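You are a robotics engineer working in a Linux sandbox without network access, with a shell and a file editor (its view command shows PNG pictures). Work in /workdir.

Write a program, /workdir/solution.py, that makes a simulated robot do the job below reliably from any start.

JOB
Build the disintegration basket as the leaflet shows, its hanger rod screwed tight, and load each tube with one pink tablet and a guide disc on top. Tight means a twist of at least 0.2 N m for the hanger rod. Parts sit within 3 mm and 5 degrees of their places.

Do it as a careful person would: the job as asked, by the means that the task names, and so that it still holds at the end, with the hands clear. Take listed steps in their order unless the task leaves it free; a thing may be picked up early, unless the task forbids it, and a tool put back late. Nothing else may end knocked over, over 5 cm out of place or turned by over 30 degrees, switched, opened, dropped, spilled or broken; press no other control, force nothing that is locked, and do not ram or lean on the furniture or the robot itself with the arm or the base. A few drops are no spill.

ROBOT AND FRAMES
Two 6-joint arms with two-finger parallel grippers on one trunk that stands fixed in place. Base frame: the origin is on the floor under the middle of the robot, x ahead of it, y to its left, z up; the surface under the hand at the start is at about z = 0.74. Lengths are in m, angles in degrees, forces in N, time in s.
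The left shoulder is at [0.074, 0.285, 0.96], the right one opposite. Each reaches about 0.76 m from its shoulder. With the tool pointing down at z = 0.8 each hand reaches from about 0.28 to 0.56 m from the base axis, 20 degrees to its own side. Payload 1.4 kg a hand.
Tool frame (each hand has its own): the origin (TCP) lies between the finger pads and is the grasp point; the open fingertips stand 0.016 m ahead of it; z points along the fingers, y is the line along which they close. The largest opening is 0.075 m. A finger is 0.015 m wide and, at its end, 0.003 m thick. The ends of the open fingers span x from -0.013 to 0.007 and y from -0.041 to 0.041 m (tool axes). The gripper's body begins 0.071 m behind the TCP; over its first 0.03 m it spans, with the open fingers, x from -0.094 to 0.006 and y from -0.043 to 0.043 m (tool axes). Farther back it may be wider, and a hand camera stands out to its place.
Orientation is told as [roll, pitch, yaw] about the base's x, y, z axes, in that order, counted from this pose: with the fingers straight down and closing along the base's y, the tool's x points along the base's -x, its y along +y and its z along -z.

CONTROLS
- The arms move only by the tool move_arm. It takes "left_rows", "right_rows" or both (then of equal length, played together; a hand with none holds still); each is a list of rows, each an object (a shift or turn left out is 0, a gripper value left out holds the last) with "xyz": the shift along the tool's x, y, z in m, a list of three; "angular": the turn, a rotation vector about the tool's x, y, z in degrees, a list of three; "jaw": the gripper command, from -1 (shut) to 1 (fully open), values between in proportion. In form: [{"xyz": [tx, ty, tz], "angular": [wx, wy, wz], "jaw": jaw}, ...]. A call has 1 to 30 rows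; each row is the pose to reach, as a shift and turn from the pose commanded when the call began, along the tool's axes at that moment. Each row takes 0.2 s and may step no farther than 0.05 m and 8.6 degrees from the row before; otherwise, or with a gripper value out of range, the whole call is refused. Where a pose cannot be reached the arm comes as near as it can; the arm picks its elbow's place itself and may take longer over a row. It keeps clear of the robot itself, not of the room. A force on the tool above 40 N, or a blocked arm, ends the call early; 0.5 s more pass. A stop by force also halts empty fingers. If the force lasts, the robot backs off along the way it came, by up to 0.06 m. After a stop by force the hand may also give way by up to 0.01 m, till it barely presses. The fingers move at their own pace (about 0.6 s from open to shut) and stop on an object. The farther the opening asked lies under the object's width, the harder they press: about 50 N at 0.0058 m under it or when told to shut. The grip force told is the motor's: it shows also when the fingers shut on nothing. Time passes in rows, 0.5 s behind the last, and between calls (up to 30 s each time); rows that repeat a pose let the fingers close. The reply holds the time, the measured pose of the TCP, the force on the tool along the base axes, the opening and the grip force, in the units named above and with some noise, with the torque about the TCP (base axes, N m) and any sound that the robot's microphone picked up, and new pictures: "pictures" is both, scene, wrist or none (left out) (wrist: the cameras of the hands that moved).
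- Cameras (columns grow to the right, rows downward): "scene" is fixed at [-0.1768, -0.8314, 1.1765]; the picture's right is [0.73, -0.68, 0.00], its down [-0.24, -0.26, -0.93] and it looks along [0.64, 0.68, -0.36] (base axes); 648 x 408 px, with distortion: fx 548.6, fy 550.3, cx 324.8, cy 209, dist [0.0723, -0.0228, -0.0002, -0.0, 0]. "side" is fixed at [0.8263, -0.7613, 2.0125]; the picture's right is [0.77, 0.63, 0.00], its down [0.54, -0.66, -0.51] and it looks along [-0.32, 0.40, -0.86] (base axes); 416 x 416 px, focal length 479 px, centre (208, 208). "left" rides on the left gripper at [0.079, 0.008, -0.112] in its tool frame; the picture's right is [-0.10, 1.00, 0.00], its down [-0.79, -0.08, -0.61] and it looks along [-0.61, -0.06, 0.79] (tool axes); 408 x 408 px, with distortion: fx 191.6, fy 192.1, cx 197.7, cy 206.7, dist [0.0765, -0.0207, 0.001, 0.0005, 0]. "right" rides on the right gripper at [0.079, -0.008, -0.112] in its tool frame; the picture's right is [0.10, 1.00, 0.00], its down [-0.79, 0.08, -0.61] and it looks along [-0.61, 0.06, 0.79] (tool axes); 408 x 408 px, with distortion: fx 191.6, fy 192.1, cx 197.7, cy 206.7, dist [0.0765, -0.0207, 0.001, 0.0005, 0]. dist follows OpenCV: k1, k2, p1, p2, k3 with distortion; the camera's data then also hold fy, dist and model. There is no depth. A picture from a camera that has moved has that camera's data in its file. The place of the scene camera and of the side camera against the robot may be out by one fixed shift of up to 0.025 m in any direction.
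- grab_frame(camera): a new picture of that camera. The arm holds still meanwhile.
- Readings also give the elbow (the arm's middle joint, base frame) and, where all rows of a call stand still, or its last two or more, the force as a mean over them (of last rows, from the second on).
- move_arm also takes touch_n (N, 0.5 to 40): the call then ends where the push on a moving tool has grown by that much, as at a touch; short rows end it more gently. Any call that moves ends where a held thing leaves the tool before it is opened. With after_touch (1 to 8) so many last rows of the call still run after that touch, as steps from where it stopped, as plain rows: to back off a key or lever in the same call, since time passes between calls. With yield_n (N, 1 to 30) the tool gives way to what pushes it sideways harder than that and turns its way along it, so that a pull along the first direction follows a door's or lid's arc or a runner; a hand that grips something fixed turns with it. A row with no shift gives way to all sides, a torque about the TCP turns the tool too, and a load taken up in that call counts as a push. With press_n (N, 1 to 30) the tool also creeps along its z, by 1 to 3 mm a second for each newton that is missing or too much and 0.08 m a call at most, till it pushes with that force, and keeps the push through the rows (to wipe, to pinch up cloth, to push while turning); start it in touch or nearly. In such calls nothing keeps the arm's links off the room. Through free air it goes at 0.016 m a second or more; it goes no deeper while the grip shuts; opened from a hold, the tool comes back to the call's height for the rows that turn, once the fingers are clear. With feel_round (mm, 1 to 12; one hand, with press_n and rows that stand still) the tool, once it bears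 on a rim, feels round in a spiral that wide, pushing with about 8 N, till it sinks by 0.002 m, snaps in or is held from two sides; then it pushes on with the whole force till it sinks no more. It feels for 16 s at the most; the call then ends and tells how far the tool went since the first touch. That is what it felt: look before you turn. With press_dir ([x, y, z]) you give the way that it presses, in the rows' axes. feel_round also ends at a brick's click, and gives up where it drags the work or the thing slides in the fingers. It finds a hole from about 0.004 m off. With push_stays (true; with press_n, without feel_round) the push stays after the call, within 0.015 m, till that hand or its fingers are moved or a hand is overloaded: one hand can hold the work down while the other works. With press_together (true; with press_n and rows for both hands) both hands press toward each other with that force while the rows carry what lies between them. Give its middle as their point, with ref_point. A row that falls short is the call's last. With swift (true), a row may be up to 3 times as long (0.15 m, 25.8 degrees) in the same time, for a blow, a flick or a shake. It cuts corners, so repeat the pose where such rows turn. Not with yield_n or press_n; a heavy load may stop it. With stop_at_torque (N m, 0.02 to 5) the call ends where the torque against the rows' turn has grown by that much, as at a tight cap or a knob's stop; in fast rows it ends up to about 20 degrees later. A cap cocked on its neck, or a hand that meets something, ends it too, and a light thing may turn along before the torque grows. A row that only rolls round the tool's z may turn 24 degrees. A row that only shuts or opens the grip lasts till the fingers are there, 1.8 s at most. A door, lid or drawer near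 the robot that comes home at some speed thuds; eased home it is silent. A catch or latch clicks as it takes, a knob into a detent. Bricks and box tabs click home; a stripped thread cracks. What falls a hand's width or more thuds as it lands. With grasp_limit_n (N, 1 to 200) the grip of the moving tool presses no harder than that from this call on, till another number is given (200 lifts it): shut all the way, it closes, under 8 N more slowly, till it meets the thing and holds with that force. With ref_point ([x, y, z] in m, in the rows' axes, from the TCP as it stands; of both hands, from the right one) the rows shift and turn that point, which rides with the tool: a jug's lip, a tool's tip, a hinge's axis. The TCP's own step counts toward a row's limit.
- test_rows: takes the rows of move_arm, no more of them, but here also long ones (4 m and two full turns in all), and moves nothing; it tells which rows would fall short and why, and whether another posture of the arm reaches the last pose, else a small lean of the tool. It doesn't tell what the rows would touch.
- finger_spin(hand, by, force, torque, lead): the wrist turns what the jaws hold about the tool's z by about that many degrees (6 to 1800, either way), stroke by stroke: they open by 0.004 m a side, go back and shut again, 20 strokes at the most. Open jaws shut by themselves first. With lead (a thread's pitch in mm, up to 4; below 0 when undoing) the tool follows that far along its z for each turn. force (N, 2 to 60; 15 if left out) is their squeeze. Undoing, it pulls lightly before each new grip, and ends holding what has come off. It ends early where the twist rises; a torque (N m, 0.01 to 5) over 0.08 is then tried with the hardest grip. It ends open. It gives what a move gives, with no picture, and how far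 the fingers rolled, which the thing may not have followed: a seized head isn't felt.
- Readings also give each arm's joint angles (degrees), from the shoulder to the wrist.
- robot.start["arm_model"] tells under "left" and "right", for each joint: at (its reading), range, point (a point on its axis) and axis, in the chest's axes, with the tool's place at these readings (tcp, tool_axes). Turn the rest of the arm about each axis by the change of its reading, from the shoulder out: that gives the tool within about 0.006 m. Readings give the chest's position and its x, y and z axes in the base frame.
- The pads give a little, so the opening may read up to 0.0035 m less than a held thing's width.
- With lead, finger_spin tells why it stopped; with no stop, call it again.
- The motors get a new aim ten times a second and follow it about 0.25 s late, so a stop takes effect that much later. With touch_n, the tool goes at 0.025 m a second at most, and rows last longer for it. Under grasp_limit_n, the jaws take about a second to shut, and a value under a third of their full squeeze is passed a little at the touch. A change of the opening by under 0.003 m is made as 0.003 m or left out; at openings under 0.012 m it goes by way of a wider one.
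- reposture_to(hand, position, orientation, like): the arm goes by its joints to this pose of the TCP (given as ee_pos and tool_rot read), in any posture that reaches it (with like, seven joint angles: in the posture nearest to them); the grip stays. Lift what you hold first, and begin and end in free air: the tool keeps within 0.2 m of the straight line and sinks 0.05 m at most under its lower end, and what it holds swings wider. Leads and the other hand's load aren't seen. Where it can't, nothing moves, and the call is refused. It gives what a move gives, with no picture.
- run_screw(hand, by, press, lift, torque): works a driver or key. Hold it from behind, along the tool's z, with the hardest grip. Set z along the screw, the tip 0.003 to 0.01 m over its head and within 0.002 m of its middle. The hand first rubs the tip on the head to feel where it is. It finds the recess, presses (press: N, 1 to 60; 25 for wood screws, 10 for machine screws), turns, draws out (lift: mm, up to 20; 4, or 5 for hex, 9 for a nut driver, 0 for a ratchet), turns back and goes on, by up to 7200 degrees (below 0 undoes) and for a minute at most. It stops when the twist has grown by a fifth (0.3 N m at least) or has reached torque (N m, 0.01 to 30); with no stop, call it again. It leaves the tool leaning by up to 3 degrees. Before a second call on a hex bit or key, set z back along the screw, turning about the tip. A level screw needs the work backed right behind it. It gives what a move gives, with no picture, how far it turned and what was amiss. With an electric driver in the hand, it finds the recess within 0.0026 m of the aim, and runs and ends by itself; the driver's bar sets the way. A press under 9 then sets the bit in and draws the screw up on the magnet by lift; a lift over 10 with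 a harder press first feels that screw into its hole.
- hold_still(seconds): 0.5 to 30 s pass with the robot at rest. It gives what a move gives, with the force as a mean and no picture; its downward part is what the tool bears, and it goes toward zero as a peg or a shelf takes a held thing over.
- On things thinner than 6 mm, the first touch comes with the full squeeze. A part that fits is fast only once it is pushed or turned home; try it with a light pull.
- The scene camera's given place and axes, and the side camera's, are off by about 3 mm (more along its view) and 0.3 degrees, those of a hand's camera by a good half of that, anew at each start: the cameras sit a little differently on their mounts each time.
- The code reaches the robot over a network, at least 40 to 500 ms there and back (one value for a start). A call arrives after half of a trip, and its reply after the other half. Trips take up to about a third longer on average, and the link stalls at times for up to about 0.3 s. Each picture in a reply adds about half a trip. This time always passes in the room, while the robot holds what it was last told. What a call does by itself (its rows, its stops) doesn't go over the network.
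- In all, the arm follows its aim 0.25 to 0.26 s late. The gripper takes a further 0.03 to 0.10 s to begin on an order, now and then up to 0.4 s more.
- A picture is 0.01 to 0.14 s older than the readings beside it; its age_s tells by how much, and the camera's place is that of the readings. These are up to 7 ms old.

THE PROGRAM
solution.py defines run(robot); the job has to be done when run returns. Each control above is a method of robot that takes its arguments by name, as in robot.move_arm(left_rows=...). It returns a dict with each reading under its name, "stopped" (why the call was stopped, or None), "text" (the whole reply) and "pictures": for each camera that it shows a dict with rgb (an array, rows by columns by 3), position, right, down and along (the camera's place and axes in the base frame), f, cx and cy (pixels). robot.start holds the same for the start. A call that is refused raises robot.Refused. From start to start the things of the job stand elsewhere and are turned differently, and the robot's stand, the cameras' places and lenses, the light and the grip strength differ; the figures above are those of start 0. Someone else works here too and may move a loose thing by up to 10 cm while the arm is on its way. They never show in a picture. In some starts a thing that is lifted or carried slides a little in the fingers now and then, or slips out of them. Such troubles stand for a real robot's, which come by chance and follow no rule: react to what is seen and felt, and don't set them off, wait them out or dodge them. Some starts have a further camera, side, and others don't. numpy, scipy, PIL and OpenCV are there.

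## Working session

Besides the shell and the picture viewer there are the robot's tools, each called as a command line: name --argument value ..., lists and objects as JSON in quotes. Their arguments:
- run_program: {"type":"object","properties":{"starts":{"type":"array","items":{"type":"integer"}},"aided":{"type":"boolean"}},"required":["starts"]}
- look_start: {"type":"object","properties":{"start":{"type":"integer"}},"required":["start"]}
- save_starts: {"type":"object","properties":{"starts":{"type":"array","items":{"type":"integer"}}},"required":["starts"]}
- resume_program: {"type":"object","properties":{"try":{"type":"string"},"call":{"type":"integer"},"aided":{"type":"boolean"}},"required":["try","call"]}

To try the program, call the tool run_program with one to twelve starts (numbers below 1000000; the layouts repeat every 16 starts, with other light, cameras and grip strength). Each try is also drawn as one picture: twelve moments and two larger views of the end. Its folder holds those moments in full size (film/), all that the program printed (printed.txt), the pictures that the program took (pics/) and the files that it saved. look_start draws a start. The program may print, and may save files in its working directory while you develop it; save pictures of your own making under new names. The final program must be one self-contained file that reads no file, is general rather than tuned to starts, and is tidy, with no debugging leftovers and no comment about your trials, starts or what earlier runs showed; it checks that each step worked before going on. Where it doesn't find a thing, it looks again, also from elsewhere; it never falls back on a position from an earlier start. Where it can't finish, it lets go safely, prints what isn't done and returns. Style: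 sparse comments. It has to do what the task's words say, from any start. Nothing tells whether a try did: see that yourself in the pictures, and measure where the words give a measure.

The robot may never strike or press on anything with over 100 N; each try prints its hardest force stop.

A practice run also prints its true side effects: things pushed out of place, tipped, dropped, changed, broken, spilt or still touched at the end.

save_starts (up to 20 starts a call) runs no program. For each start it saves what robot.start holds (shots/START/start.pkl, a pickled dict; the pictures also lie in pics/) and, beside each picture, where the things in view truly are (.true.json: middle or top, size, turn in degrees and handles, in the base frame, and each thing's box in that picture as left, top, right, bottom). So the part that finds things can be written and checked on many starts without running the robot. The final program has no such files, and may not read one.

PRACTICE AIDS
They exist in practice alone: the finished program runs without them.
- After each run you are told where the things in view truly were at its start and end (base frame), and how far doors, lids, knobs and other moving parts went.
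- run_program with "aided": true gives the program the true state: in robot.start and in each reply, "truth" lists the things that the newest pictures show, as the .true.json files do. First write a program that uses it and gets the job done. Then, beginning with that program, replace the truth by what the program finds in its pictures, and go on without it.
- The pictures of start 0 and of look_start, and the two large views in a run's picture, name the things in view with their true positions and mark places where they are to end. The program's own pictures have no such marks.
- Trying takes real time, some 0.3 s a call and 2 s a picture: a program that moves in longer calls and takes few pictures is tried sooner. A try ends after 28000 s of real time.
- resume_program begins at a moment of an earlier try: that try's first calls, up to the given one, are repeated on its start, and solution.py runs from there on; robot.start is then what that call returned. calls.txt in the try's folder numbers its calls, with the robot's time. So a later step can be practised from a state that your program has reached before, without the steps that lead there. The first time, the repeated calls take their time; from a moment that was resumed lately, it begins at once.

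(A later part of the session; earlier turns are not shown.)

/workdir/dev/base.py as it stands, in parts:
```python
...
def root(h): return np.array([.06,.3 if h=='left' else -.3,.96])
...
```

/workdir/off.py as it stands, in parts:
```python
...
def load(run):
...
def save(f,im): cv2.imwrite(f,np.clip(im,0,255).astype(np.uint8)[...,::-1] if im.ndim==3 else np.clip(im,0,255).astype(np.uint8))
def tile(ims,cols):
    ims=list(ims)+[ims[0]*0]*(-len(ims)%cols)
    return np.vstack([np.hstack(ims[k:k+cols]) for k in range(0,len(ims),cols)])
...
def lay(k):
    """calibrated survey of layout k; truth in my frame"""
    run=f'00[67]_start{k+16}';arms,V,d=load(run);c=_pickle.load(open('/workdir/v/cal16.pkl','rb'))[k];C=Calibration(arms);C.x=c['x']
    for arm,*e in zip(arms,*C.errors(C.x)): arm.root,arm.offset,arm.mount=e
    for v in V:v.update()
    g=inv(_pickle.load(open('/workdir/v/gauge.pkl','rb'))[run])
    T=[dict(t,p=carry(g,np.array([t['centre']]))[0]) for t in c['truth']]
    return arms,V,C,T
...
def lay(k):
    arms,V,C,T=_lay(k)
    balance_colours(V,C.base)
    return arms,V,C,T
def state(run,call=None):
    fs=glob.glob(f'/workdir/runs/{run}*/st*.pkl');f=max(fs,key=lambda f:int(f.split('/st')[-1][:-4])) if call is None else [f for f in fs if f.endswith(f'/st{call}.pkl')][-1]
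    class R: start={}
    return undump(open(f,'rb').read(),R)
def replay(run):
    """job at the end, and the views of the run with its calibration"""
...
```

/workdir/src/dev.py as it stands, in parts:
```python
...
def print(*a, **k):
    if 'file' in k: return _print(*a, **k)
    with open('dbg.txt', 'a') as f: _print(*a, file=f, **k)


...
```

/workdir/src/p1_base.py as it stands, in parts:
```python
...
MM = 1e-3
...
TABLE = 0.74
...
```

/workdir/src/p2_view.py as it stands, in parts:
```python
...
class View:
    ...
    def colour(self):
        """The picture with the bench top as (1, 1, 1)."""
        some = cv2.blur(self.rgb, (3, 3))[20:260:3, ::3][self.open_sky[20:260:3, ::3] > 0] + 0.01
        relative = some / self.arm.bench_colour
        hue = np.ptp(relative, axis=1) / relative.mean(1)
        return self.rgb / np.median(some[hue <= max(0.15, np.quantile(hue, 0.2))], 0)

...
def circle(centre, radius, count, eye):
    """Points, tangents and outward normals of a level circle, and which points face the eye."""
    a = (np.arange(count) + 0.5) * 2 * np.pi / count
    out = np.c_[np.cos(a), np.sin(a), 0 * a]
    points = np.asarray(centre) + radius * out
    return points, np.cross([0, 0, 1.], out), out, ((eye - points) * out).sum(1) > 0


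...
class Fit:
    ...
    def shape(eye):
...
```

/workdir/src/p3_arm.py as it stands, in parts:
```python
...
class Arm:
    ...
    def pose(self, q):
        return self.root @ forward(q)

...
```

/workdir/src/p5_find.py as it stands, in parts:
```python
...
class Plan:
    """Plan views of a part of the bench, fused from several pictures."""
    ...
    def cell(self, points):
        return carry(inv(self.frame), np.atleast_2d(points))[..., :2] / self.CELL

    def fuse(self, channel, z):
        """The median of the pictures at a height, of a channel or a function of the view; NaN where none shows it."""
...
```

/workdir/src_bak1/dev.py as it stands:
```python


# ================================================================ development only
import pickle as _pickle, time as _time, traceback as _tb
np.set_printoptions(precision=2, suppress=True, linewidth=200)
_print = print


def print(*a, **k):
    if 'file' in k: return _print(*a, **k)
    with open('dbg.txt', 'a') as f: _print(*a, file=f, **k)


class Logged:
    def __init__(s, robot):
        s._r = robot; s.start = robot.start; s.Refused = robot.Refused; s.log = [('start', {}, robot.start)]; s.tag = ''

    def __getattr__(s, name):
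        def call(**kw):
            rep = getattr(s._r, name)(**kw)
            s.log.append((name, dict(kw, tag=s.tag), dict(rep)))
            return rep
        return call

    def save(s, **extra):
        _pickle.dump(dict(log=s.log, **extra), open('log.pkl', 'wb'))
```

View /workdir/runs/027_start35/film.png

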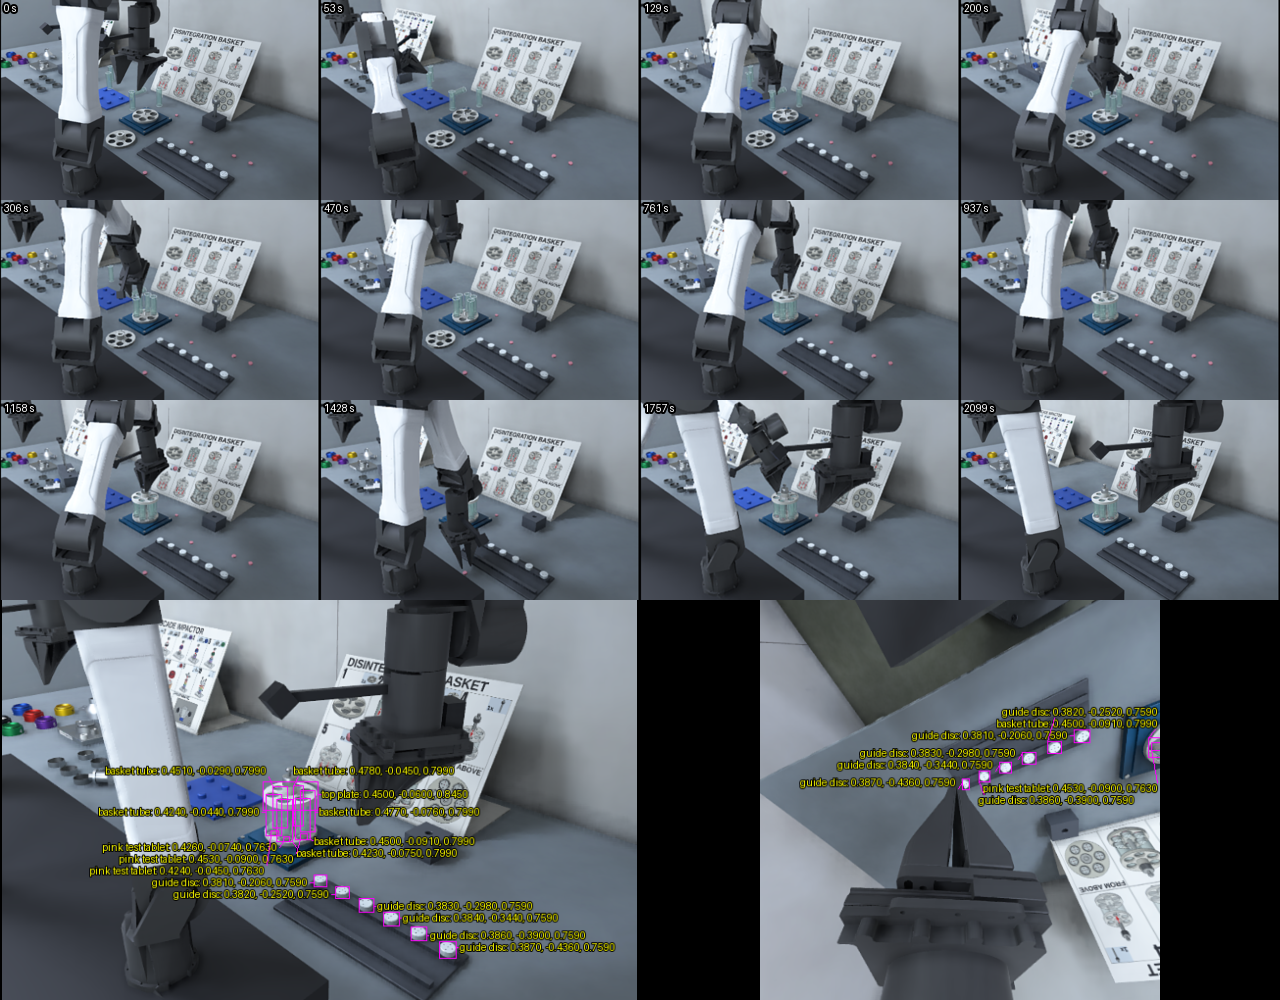

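```bash
cd /workdir && cat > t37.py <<'E'
exec(open('off.py').read())
ims=[]
for k in range(16):
    arms,V,C,T=lay(k)
    class P(Plan): CELL=4*MM
    p=P(V,C.base,-0.3,0.4,0.8)
    im=np.dstack([p.fuse(lambda v,c=c:v.colour[...,c].copy(),TABLE+.01) for c in range(3)])
    im=np.nan_to_num(im)[::-1,::-1]*110;im=np.ascontiguousarray(im)
    for v in (-.6,-.5,.5,.6): im[::4,int((0.8-v)/.004)]=(255,255,0)
    for a in arms:
        r,c=p.cell(a.root[:3,3])[0];cv2.circle(im,(int(im.shape[1]-c),im.shape[0]-3),3,(255,0,0),-1)
    cv2.putText(im,str(k),(3,14),0,.5,(255,255,0),1)
    ims.append(im)
save('v/a.png',tile(ims,3))
E
python3 t37.py
```

```text
(no output)
```

View /workdir/v/a.png

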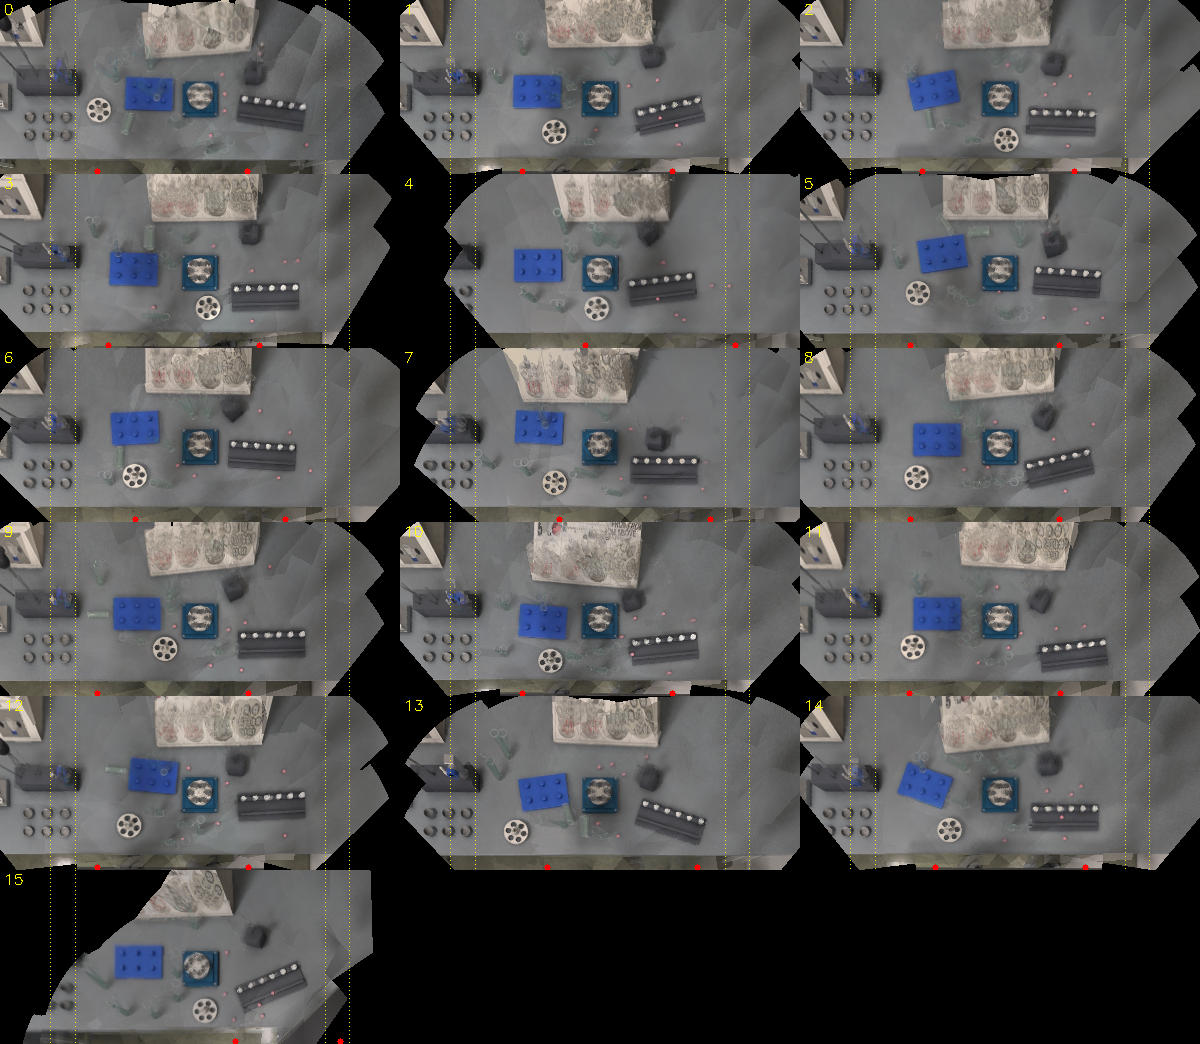

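```bash
cd /workdir && python3 - <<'E'
exec(open('off.py').read())
seen={}
for f in glob.glob('runs/02[3-7]*/log.pkl')+glob.glob('runs/00[67]*/log.pkl'):
    for n,kw,rep in _pickle.load(open(f,'rb'))['log']:
        for t in rep.get('truth',[]): seen.setdefault(t['name'],(f[5:17],t['centre'],t['size'],t.get('foot_top_z'),t.get('tilt')))
for k,v in seen.items(): print(k,v)
job=state('027_start35',195)
for s in job.fixed: print((s.pose[:3,3]*1e3).round(),s.half*2e3)
E
```

```text
basket tube ('027_start40/', [0.602, 0.023, 0.779], [0.026, 0.026, 0.078], [0.74, 0.817], 0)
pink test tablet ('027_start40/', [0.603, -0.041, 0.743], [0.012, 0.012, 0.006], [0.74, 0.746], 0)
guide disc ('027_start40/', [0.42, -0.179, 0.759], [0.021, 0.021, 0.01], [0.754, 0.763], 0)
top plate ('023_start33/', [0.45, -0.01, 0.845], [0.096, 0.096, 0.025], [0.832, 0.857], 0)
hanger rod ('023_start33/', [0.45, -0.01, 0.83], [0.026, 0.026, 0.118], [0.771, 0.888], 0)
tablet board ('024_start33/', [0.386, -0.29, 0.747], [0.27, 0.11, 0.014], [0.74, 0.754], 0)
basket foot ('025_start33/', [0.45, -0.01, 0.765], [0.096, 0.096, 0.03], [0.75, 0.78], 0)
collection cup ('026_start33/', [0.3, 0.526, 0.746], [0.038, 0.038, 0.013], [0.74, 0.753], 0)
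throat elbow ('026_start33/', [0.489, 0.5, 0.808], [0.034, 0.057, 0.07], [0.773, 0.843], 0)
drying board ('026_start33/', [0.48, 0.24, 0.749], [0.19, 0.13, 0.018], [0.74, 0.758], 0)
[433. -65. 746.] [140. 140.  12.]
[433. -65. 750.] [112. 112.  19.]
[433. -65. 753.] [96. 96. 26.]
[433. -65. 774.] [ 8.  8. 16.]
[448. 199. 744.] [192.69 134.39   8.  ]
[448. 199. 747.] [147.69  89.39  15.  ]
[ 335. -327.  743.] [270. 110.   6.]
[ 365. -327.  747.] [270.  17.  14.]
[ 305. -328.  747.] [270.  12.  14.]
[804. -81. 825.] [200. 450. 320.]
[ 583. -266.  758.] [60. 60. 40.]
```

```bash
cd /workdir && cat >> off.py <<'E'
def surveyed(run):
    """job with the first stock-taking's views"""
    job,V,d=replay(run)
    n=min(int(f.split('/st')[-1][:-4]) for f in glob.glob(f'/workdir/runs/{run}*/st*.pkl'))
    return state(run,n),[v for v in V if v.i<=n],d
E
cat > t38.py <<'E'
exec(open('off.py').read())
ims=[]
for run in ('027_start32','027_start34','027_start35','027_start40'):
    job,V,d=surveyed(run)
    plan=Plan(V,job.base,-0.27,0.36,0.64)
    g=plan.fuse('grey',TABLE+.004)
    ims.append(np.hstack([np.nan_to_num(g)[::-1,::-1]*128]))
    print(run,len(V),len(job.fixed))
save('v/a.png',tile(ims,2))
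E
python3 t38.py
```

```text
027_start32 26 13
027_start34 22 12
027_start35 24 11
027_start40 24 12
```

View /workdir/v/a.png

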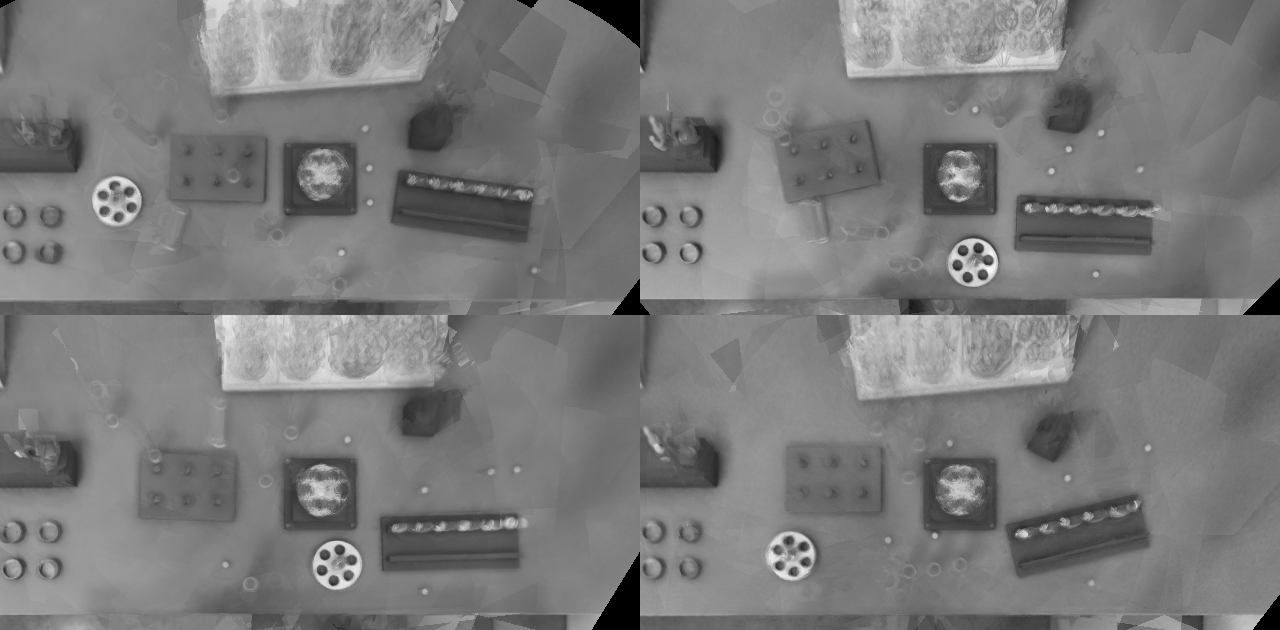

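```bash
cd /workdir && ls && wc -l src/*.py && cat src/p1_base.py src/p3_arm.py
```

```text
build.py
cache.py
dev
e.py
err0.py
fing.py
fite.py
fitk.py
fitp.py
fitp2.py
fitt.py
fr.py
maps.py
mont.py
off.py
pics
runs
s.sh
shots
solution.py
src
src_bak1
src_bak2
src_bak3
start0
sub.py
t.py
t1.py
t10.py
t11.py
t12.py
t13.py
t14.py
t15.py
t16.py
t17.py
t18.py
t19.py
t2.py
t20.py
t21.py
t22.py
t23.py
t24.py
t25.py
t26.py
t27.py
t28.py
t29.py
t3.py
t30.py
t31.py
t32.py
t33.py
t34.py
t35.py
t36.py
t37.py
t38.py
t4.py
t5.py
t6.py
t7.py
t8.py
t9.py
up.py
v
    71 src/dev.py
   184 src/p1_base.py
   300 src/p2_view.py
   186 src/p3_arm.py
    85 src/p4_calib.py
   207 src/p5_find.py
   227 src/p6_plan.py
   175 src/p7_site.py
   150 src/p8_hand.py
   318 src/p9_job.py
     8 src/x_1.py
    20 src/x_2.py
    36 src/x_3.py
    36 src/x_4.py
    21 src/x_5.py
    39 src/x_cal.py
    20 src/x_survey.py
    10 src/z_run.py
  2093 total
"""Builds the disintegration basket and loads its tubes, guided by the two hand cameras.

Poses are 4x4 matrices in the base frame, lengths in metres, angles in radians.
"""
import itertools
from contextlib import suppress
from functools import cached_property
from types import SimpleNamespace

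import cv2
import numpy as np
from scipy import ndimage
from scipy.optimize import least_squares
from scipy.spatial.transform import Rotation

DEG = np.pi / 180
MM = 1e-3
X, Y, Z = 0, 1, 2

TABLE = 0.74
PLATE_R, HOLE_RING = 48 * MM, 31 * MM
PLATE_Z = TABLE + 26 * MM
POCKET_DEPTH, RECESS_DEPTH = 6 * MM, 4.5 * MM
TUBE_R, TUBE_LEN = 13 * MM, 77.5 * MM
LID_THICK, HUB_R, HUB_HEIGHT = 9 * MM, 12.3 * MM, 15 * MM
TABLET_R, TABLET_THICK = 6 * MM, 6 * MM
DISC_R, DISC_THICK = 10.35 * MM, 9.5 * MM
ROD_R, ROD_LEN, KNOB_R, KNOB_HEIGHT, BUTTON_HEIGHT = 6 * MM, 85 * MM, 13 * MM, 15.5 * MM, 18 * MM
HOLDER, DISC_RACK = (60 * MM, 60 * MM, 40 * MM), (270 * MM, 110 * MM, 6 * MM)
RAIL_OFFSET = 30 * MM
LID_TOP = TUBE_LEN - POCKET_DEPTH - RECESS_DEPTH + LID_THICK
HUB_TOP = LID_TOP + HUB_HEIGHT
HOLE_ANGLES = (90 + 60 * np.arange(6)) * DEG
HOLES = HOLE_RING * np.c_[np.cos(HOLE_ANGLES), np.sin(HOLE_ANGLES), np.zeros(6)]
BORES = np.array([[0, 0, 4.75], [6, 0, 4.75], [0, 6, 4.75], [-6, 0, 4.75], [0, -6, 4.75]]) * MM


class Setback(Exception):
    """A step did not work out; it may be tried again."""


# ---------------------------------------------------------------- geometry

def rot(axis, angle):
    i, j = (axis + 1) % 3, (axis + 2) % 3
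    T = np.tile(np.eye(4), np.shape(angle) + (1, 1))
    T[..., i, i] = T[..., j, j] = np.cos(angle)
    T[..., j, i] = np.sin(angle)
    T[..., i, j] = -np.sin(angle)
    return T


def at(p):
    T = np.tile(np.eye(4), np.shape(p)[:-1] + (1, 1))
    T[..., :3, 3] = p
    return T


def shift(x=0., y=0., z=0.):
    return at(np.stack(np.broadcast_arrays(x, y, z), -1))


def twist(v):
    """Pose from a shift and a rotation vector."""
    v = np.asarray(v, float)
    T = at(v[..., :3])
    T[..., :3, :3] = Rotation.from_rotvec(v[..., 3:]).as_matrix()
    return T


def untwist(T):
    return np.concatenate([T[..., :3, 3], Rotation.from_matrix(T[..., :3, :3]).as_rotvec()], -1)


def carry(T, points):
    return points @ np.swapaxes(T[..., :3, :3], -1, -2) + T[..., None, :3, 3]


def norm(v):
    return np.linalg.norm(v, axis=-1)


def unit(v):
    return v / norm(v)[..., None]


def wrap(angle, period=2 * np.pi):
    return (angle + period / 2) % period - period / 2


def bearing(v):
    return np.arctan2(v[..., 1], v[..., 0])


def grid(*axes):
    return [a.ravel() for a in np.meshgrid(*axes, indexing='ij')]


inv = np.linalg.inv
DOWN = np.diag([-1., 1., -1., 1.])


def facing(yaw, lean):
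    """Tool orientation with the fingers leaning from straight down toward the direction yaw."""
    return rot(Z, yaw) @ rot(Y, -lean) @ DOWN


# ---------------------------------------------------------------- the arms

UPPER_ARM, FOREARM, ELBOW_BEND, WRIST = 0.264, 0.2523, 0.24, 0.0742
WRIST_TO_TCP = np.array([0.044, 0, 0.1664])
JOINT_LOW = np.array([-148, -88, 2, -88, -88, -118]) * DEG
JOINT_HIGH = np.array([148, 118, 175, 88, 88, 118]) * DEG
MAX_OPENING = 75 * MM
CAMERA_MOUNT = {
    'left': shift(0.079, 0.0078, -0.113) @ rot(Z, 95.59 * DEG) @ rot(X, -37.74 * DEG),
    'right': shift(0.0793, -0.0082, -0.1116) @ rot(Z, 84.41 * DEG) @ rot(X, -37.72 * DEG)}


def link_frames(q):
    q = np.moveaxis(q, -1, 0)
    elbow = rot(Z, q[0]) @ shift(x=0.02) @ rot(Y, q[1]) @ shift(z=UPPER_ARM)
    forearm = elbow @ rot(Y, q[2] - ELBOW_BEND) @ shift(z=FOREARM)
    wrist = forearm @ rot(Y, q[3] + ELBOW_BEND) @ shift(z=WRIST)
    return elbow, forearm, wrist, wrist @ rot(X, q[4]) @ rot(Z, q[5]) @ at(WRIST_TO_TCP)


def forward(q):
    """Tool poses in the frame of the arm's root."""
    return link_frames(q)[-1]


def inverse(T):
    """Joint angles for tool poses; NaN where the arm is too short."""
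    w = T[..., :3, 3] - T[..., :3, :3] @ WRIST_TO_TCP
    swing = bearing(w)
    M = rot(Z, -swing) @ T
    dip = np.arctan2(M[..., 0, 2], M[..., 2, 2]) % (2 * np.pi)
    N = rot(Y, -dip) @ M
    r = norm(w[..., :2]) - 0.02 - WRIST * np.sin(dip)
    z = w[..., 2] - WRIST * np.cos(dip)
    c = (r * r + z * z - UPPER_ARM ** 2 - FOREARM ** 2) / (2 * UPPER_ARM * FOREARM)
    bend = np.arccos(np.where(abs(c) <= 1, c, np.nan))
    shoulder = np.arctan2(r, z) - np.arctan2(FOREARM * np.sin(bend), UPPER_ARM + FOREARM * np.cos(bend))
    elbow = bend + ELBOW_BEND
    return np.stack([swing, shoulder, elbow, dip - shoulder - elbow,
                     np.arctan2(-N[..., 1, 2], N[..., 2, 2]), np.arctan2(-N[..., 0, 1], N[..., 0, 0])], -1)


def sag(q):
    """How far the shoulder and the wrist give under the arm's own weight."""
    dip = q[..., 1:4].sum(-1)
    out = np.zeros(np.shape(q))
    out[..., 1] = (0.2 + 0.35 * np.sin(q[..., 1])) * DEG
    out[..., 3] = 0.55 * np.sin(dip) * DEG
    out[..., 4] = 0.34 * np.cos(dip) * np.sin(q[..., 4]) * DEG
    return out


def finger_points():
    """Surface points of one finger; y counts outward from its pad."""
    points = []
    for z in (16, 13, 10, 6, 2, -3, -9, -16, -25, -36, -50, -64, -78):
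        back = np.interp(z, (-50, -14, 10, 16), (-94, -38, -13, -7))
        thick = np.interp(z, (-55, -19, -10, 0, 16), (29, 10.3, 6.8, 4.7, 3))
        xs = np.linspace(back, 7.5, int((7.5 - back) / (5 if z > -5 else 11)) + 2)
        points += [(x, y, z) for x in xs for y in (0, thick)]
    return np.array(points) * MM


def palm_balls():
    """Balls (x, y, z, radius) round the gripper's body and its camera."""
    balls = [(x, y, z, 12) for x in (-84, -64, -44, -24, -4) for y in (-36, -12, 12, 36) for z in (-80, -96)]
    balls += [(-44, 0, z, 34) for z in (-120, -145, -170)]
    balls += [(x, 0, -125, 9) for x in (0, 20, 40, 60)] + [(87, y, -122, 16) for y in (-8, 8)]
    return np.array(balls, float) * MM


FINGER, PALM = finger_points(), palm_balls()


def hand_balls(opening):
    finger = np.c_[FINGER + [0, opening / 2, 0], np.zeros(len(FINGER))]
    return np.vstack([finger, finger * [1, -1, 1, 1], PALM])


# ---------------------------------------------------------------- moving

RUN_UP = np.array([0.8, 0, 0, 0, 0.8, 0.8]) * DEG
SWING_PLAY = 0.3 * DEG
STIFFNESS = np.array([80, 80, 80, 40, 10, 10])
MOST_LEAD = np.repeat([16 * MM, 4 * DEG], 3)


def straight(start, end, step):
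    """Poses along a straight line, without its start."""
    move = untwist(inv(start) @ end)
    count = int(max(norm(move[:3]) / step, norm(move[3:]) / (170 * DEG * step))) + 1
    return start @ twist(move * np.linspace(0, 1, count + 1)[1:, None])


class Arm:
    """An arm whose true joint angles are its readings plus offsets that the camera finds."""

    def __init__(self, robot, side):
        self.robot, self.side = robot, side
        self.outward = 1 if side == 'left' else -1
        self.told_root = np.array(robot.start['chest position']) + [0.06, 0.3 * self.outward, 0]
        self.root, self.offset, self.mount = at(self.told_root), np.zeros(6), CAMERA_MOUNT[side]
        self.reading, self.slack = np.zeros(6), 0.
        self.take(robot.start)
        self.aim, self.lead = self.reading, np.zeros(6)
        self.hold, self.held = None, None
        self.bench_colour = np.ones(3, np.float32)

    def take(self, reply):
        self.reply = reply
        roll, pitch, yaw = np.array(reply[self.side + '_tool_rot']) * DEG
        read = at(reply[self.side + '_ee_pos'] - self.told_root) @ rot(Z, yaw) @ rot(Y, pitch) @ rot(X, roll) @ DOWN
        before, self.reading = self.reading, inverse(read)
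        if np.isnan(self.reading).any():
            self.reading[1:4] = np.array(reply[self.side + '_joint angles'])[[1, 3, 4]] * DEG
        self.slack = np.clip(self.slack + self.reading[0] - before[0], 0, SWING_PLAY)
        self.opening = reply[self.side + '_width']

    def to_true(self, reading):
        return reading + self.offset + sag(reading)

    def to_reading(self, q):
        return q - self.offset - sag(q - self.offset)

    @property
    def joints(self):
        return self.to_true(self.reading) - [self.slack, 0, 0, 0, 0, 0]

    @property
    def tool(self):
        return self.pose(self.joints)

    def pose(self, q):
        return self.root @ forward(q)

    def solve(self, T, margin=3 * DEG):
        """True joint angles for tool poses, NaN where out of reach."""
        q = inverse(inv(self.root) @ T)
        read = self.to_reading(q)
        fine = ((read > JOINT_LOW + margin) & (read < JOINT_HIGH - margin)).all(-1) & (read[..., 2] > ELBOW_BEND + margin)
        return np.where(fine[..., None], q, np.nan)

    def reaches(self, T, margin=3 * DEG):
        return ~np.isnan(self.solve(T, margin)[..., 0])

    def station(self, swing, radius, height, lean):
        """The joint angles that hold the hand at this radius from the arm's root, swung inward by so many degrees."""
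        foot = at(self.root[:3, 3] * [1, 1, 0]) @ rot(Z, -self.outward * swing * DEG)
        return self.solve(foot @ shift(radius, 0, height) @ facing(0, lean * DEG))

    def play(self, aims, opening=None, pace=0.04, look=False, **options):
        """Runs through joint aims, at least one row each. A stop is left in self.stopped."""
        path = [self.aim]
        for q in aims:
            fine = forward(np.linspace(path[-1], q, 13))
            steps = untwist(inv(fine[:-1]) @ fine[1:])
            count = int(12 * max(norm(steps[:, :3]).max() / pace, norm(steps[:, 3:]).max() / (190 * DEG * pace))) + 1
            path += list(np.linspace(path[-1], q, count + 1)[1:])
        jaw = {} if opening is None else {'jaw': float(np.clip(2 * opening / MAX_OPENING - 1, -1, 1))}
        for first in range(1, len(path), 20):
            part = np.array(path[first:first + 20])
            moves = untwist(inv(forward(self.aim)) @ forward(part))
            rows = [{'xyz': m[:3].tolist(), 'angular': (m[3:] / DEG).tolist(), **jaw} for m in moves]
            if look and first + 20 >= len(path):
                options['pictures'] = 'wrist'
            self.take(self.robot.move_arm(**{self.side + '_rows': rows}, **options))
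            self.stopped = self.reply['stopped'] or next((key for key in self.reply if 'out of reach' in key), None)
            self.aim = self.reading if self.stopped else part[-1]
            if self.stopped:
                break

    def look(self):
        pictures = self.reply.get('pictures') or {}
        if self.side not in pictures:
            pictures = self.robot.grab_frame(camera=self.side)['pictures']
        return View(self, pictures[self.side])

    def travel(self, waypoints, **options):
        """Goes through true joint angles. The joints that bear no weight end from one side, so that their play lies alike."""
        *aims, goal = self.to_reading(np.array(waypoints))
        ending = [goal + RUN_UP] * 2 + [goal + RUN_UP / 2, goal, goal]
        self.play(aims + ending, **options)
        if abs(self.reading - goal).max() > 1.5 * DEG and not self.stopped:
            self.aim = self.reading  # a stop has left the motors with another aim than was sent
            self.play(ending, **options)
        self.slack = 0.
        self.take_lead()

    def take_lead(self):
        """Aims ahead from now on by what the hand now falls short."""
        self.lead = -self.miss(self.pose(self.to_true(self.aim)))
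        self.lead[3:] *= norm(self.lead[3:]) > 0.7 * DEG

    @property
    def load(self):
        """Balls round what the hand holds, in the tool's frame."""
        return np.pad(carry(self.hold, self.held.kind.balls[:, :3]), ((0, 0), (0, 1))) if self.held else np.zeros((0, 4))

    def foot(self, tool):
        """The foot of what the hand holds, or else the TCP, for a tool pose."""
        return (tool @ self.hold @ shift(z=self.held.kind.bottom) if self.held else tool)[..., :3, 3]

    def miss(self, tool):
        """How far the foot is shifted, and the hand turned, from where this tool pose has them."""
        return np.r_[self.foot(self.tool) - self.foot(tool), untwist(self.tool @ inv(tool))[3:]]

    def glide(self, tools, pace=0.012, **options):
        """Goes straight through near poses, aiming ahead by what friction and load held back in the last free moves."""
        feet = self.foot(tools)
        ends = [self.pose(self.to_true(self.aim)), *(at(feet) @ twist(self.lead) @ at(-feet) @ tools)]
        path = self.to_reading(self.solve(np.vstack([straight(a, b, 0.85 * pace) for a, b in zip(ends, ends[1:])]), -2 * DEG))
        if np.isnan(path).any():
            raise Setback('out of reach')
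        self.play([*path, path[-1]], pace=pace, **options)
        print('   glide', self.miss(tools[-1]) / ([MM] * 3 + [DEG] * 3), 'lead', self.lead / ([MM] * 3 + [DEG] * 3), round(self.slack / DEG, 2), self.reply[self.side + '_wrist_force'], self.stopped or '')  #D

    def push(self, *tools):
        """A short move that may be in touch with something."""
        self.glide(np.array(tools))
        self.check()

    def check(self):
        if self.stopped:
            raise Setback(f'the {self.side} arm was stopped: {self.stopped}')

    def creep(self, *tools):
        """A short move through free air, which teaches how far to aim ahead."""
        self.push(*tools)
        miss = self.miss(tools[-1])
        swing = np.cross([0, 0, 1], self.tool[:3, 3] - self.root[:3, 3])
        aside = miss[:3] @ unit(swing)
        play = (SWING_PLAY * (aside < 0) - self.slack) * (abs(aside) > 0.4 * MM)
        step = np.r_[play * swing - miss[:3], -miss[3:] * (norm(miss[3:]) > 0.7 * DEG)]
        self.lead = np.clip(self.lead + 0.75 * step, -MOST_LEAD, MOST_LEAD)

    def settle(self, tool, within=0.6 * MM, tries=8, height_within=2 * MM):
        """Comes down to a pose again and again until it is met; friction then acts as in the descent that follows."""
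        for _ in range(tries):
            miss = self.miss(tool)
            if norm(miss[:2]) < within and abs(miss[2]) < height_within:
                return
            self.creep(shift(z=6 * MM) @ tool, shift(z=2 * MM) @ tool, tool)

    def pressing(self, depth):
        """The shift of the aim that makes the soft joints press straight down."""
        q = self.joints
        motion = (self.foot(self.pose(q + 1e-5 * np.eye(6))) - self.foot(self.pose(q))) * 1e5
        give = motion.T @ (motion[:, 2] / STIFFNESS)
        return at(-depth * give / give[2])

    def stir(self, tool, radii):
        """Circles round a pose, an eighth of a turn for each radius, and ends in the middle."""
        self.push(*[rot(Z, k * 45 * DEG) @ shift(radius) @ rot(Z, -k * 45 * DEG) @ tool for k, radius in enumerate(radii)], tool)

    def descend(self, tool, heights):
        for height in heights:
            self.creep(shift(z=height) @ tool)

    def rise(self, height):
        self.push(shift(z=height + 4 * MM) @ self.tool)

    def jaws(self, opening, rows=3, **options):
        self.play([self.aim] * rows, opening, **options)
```

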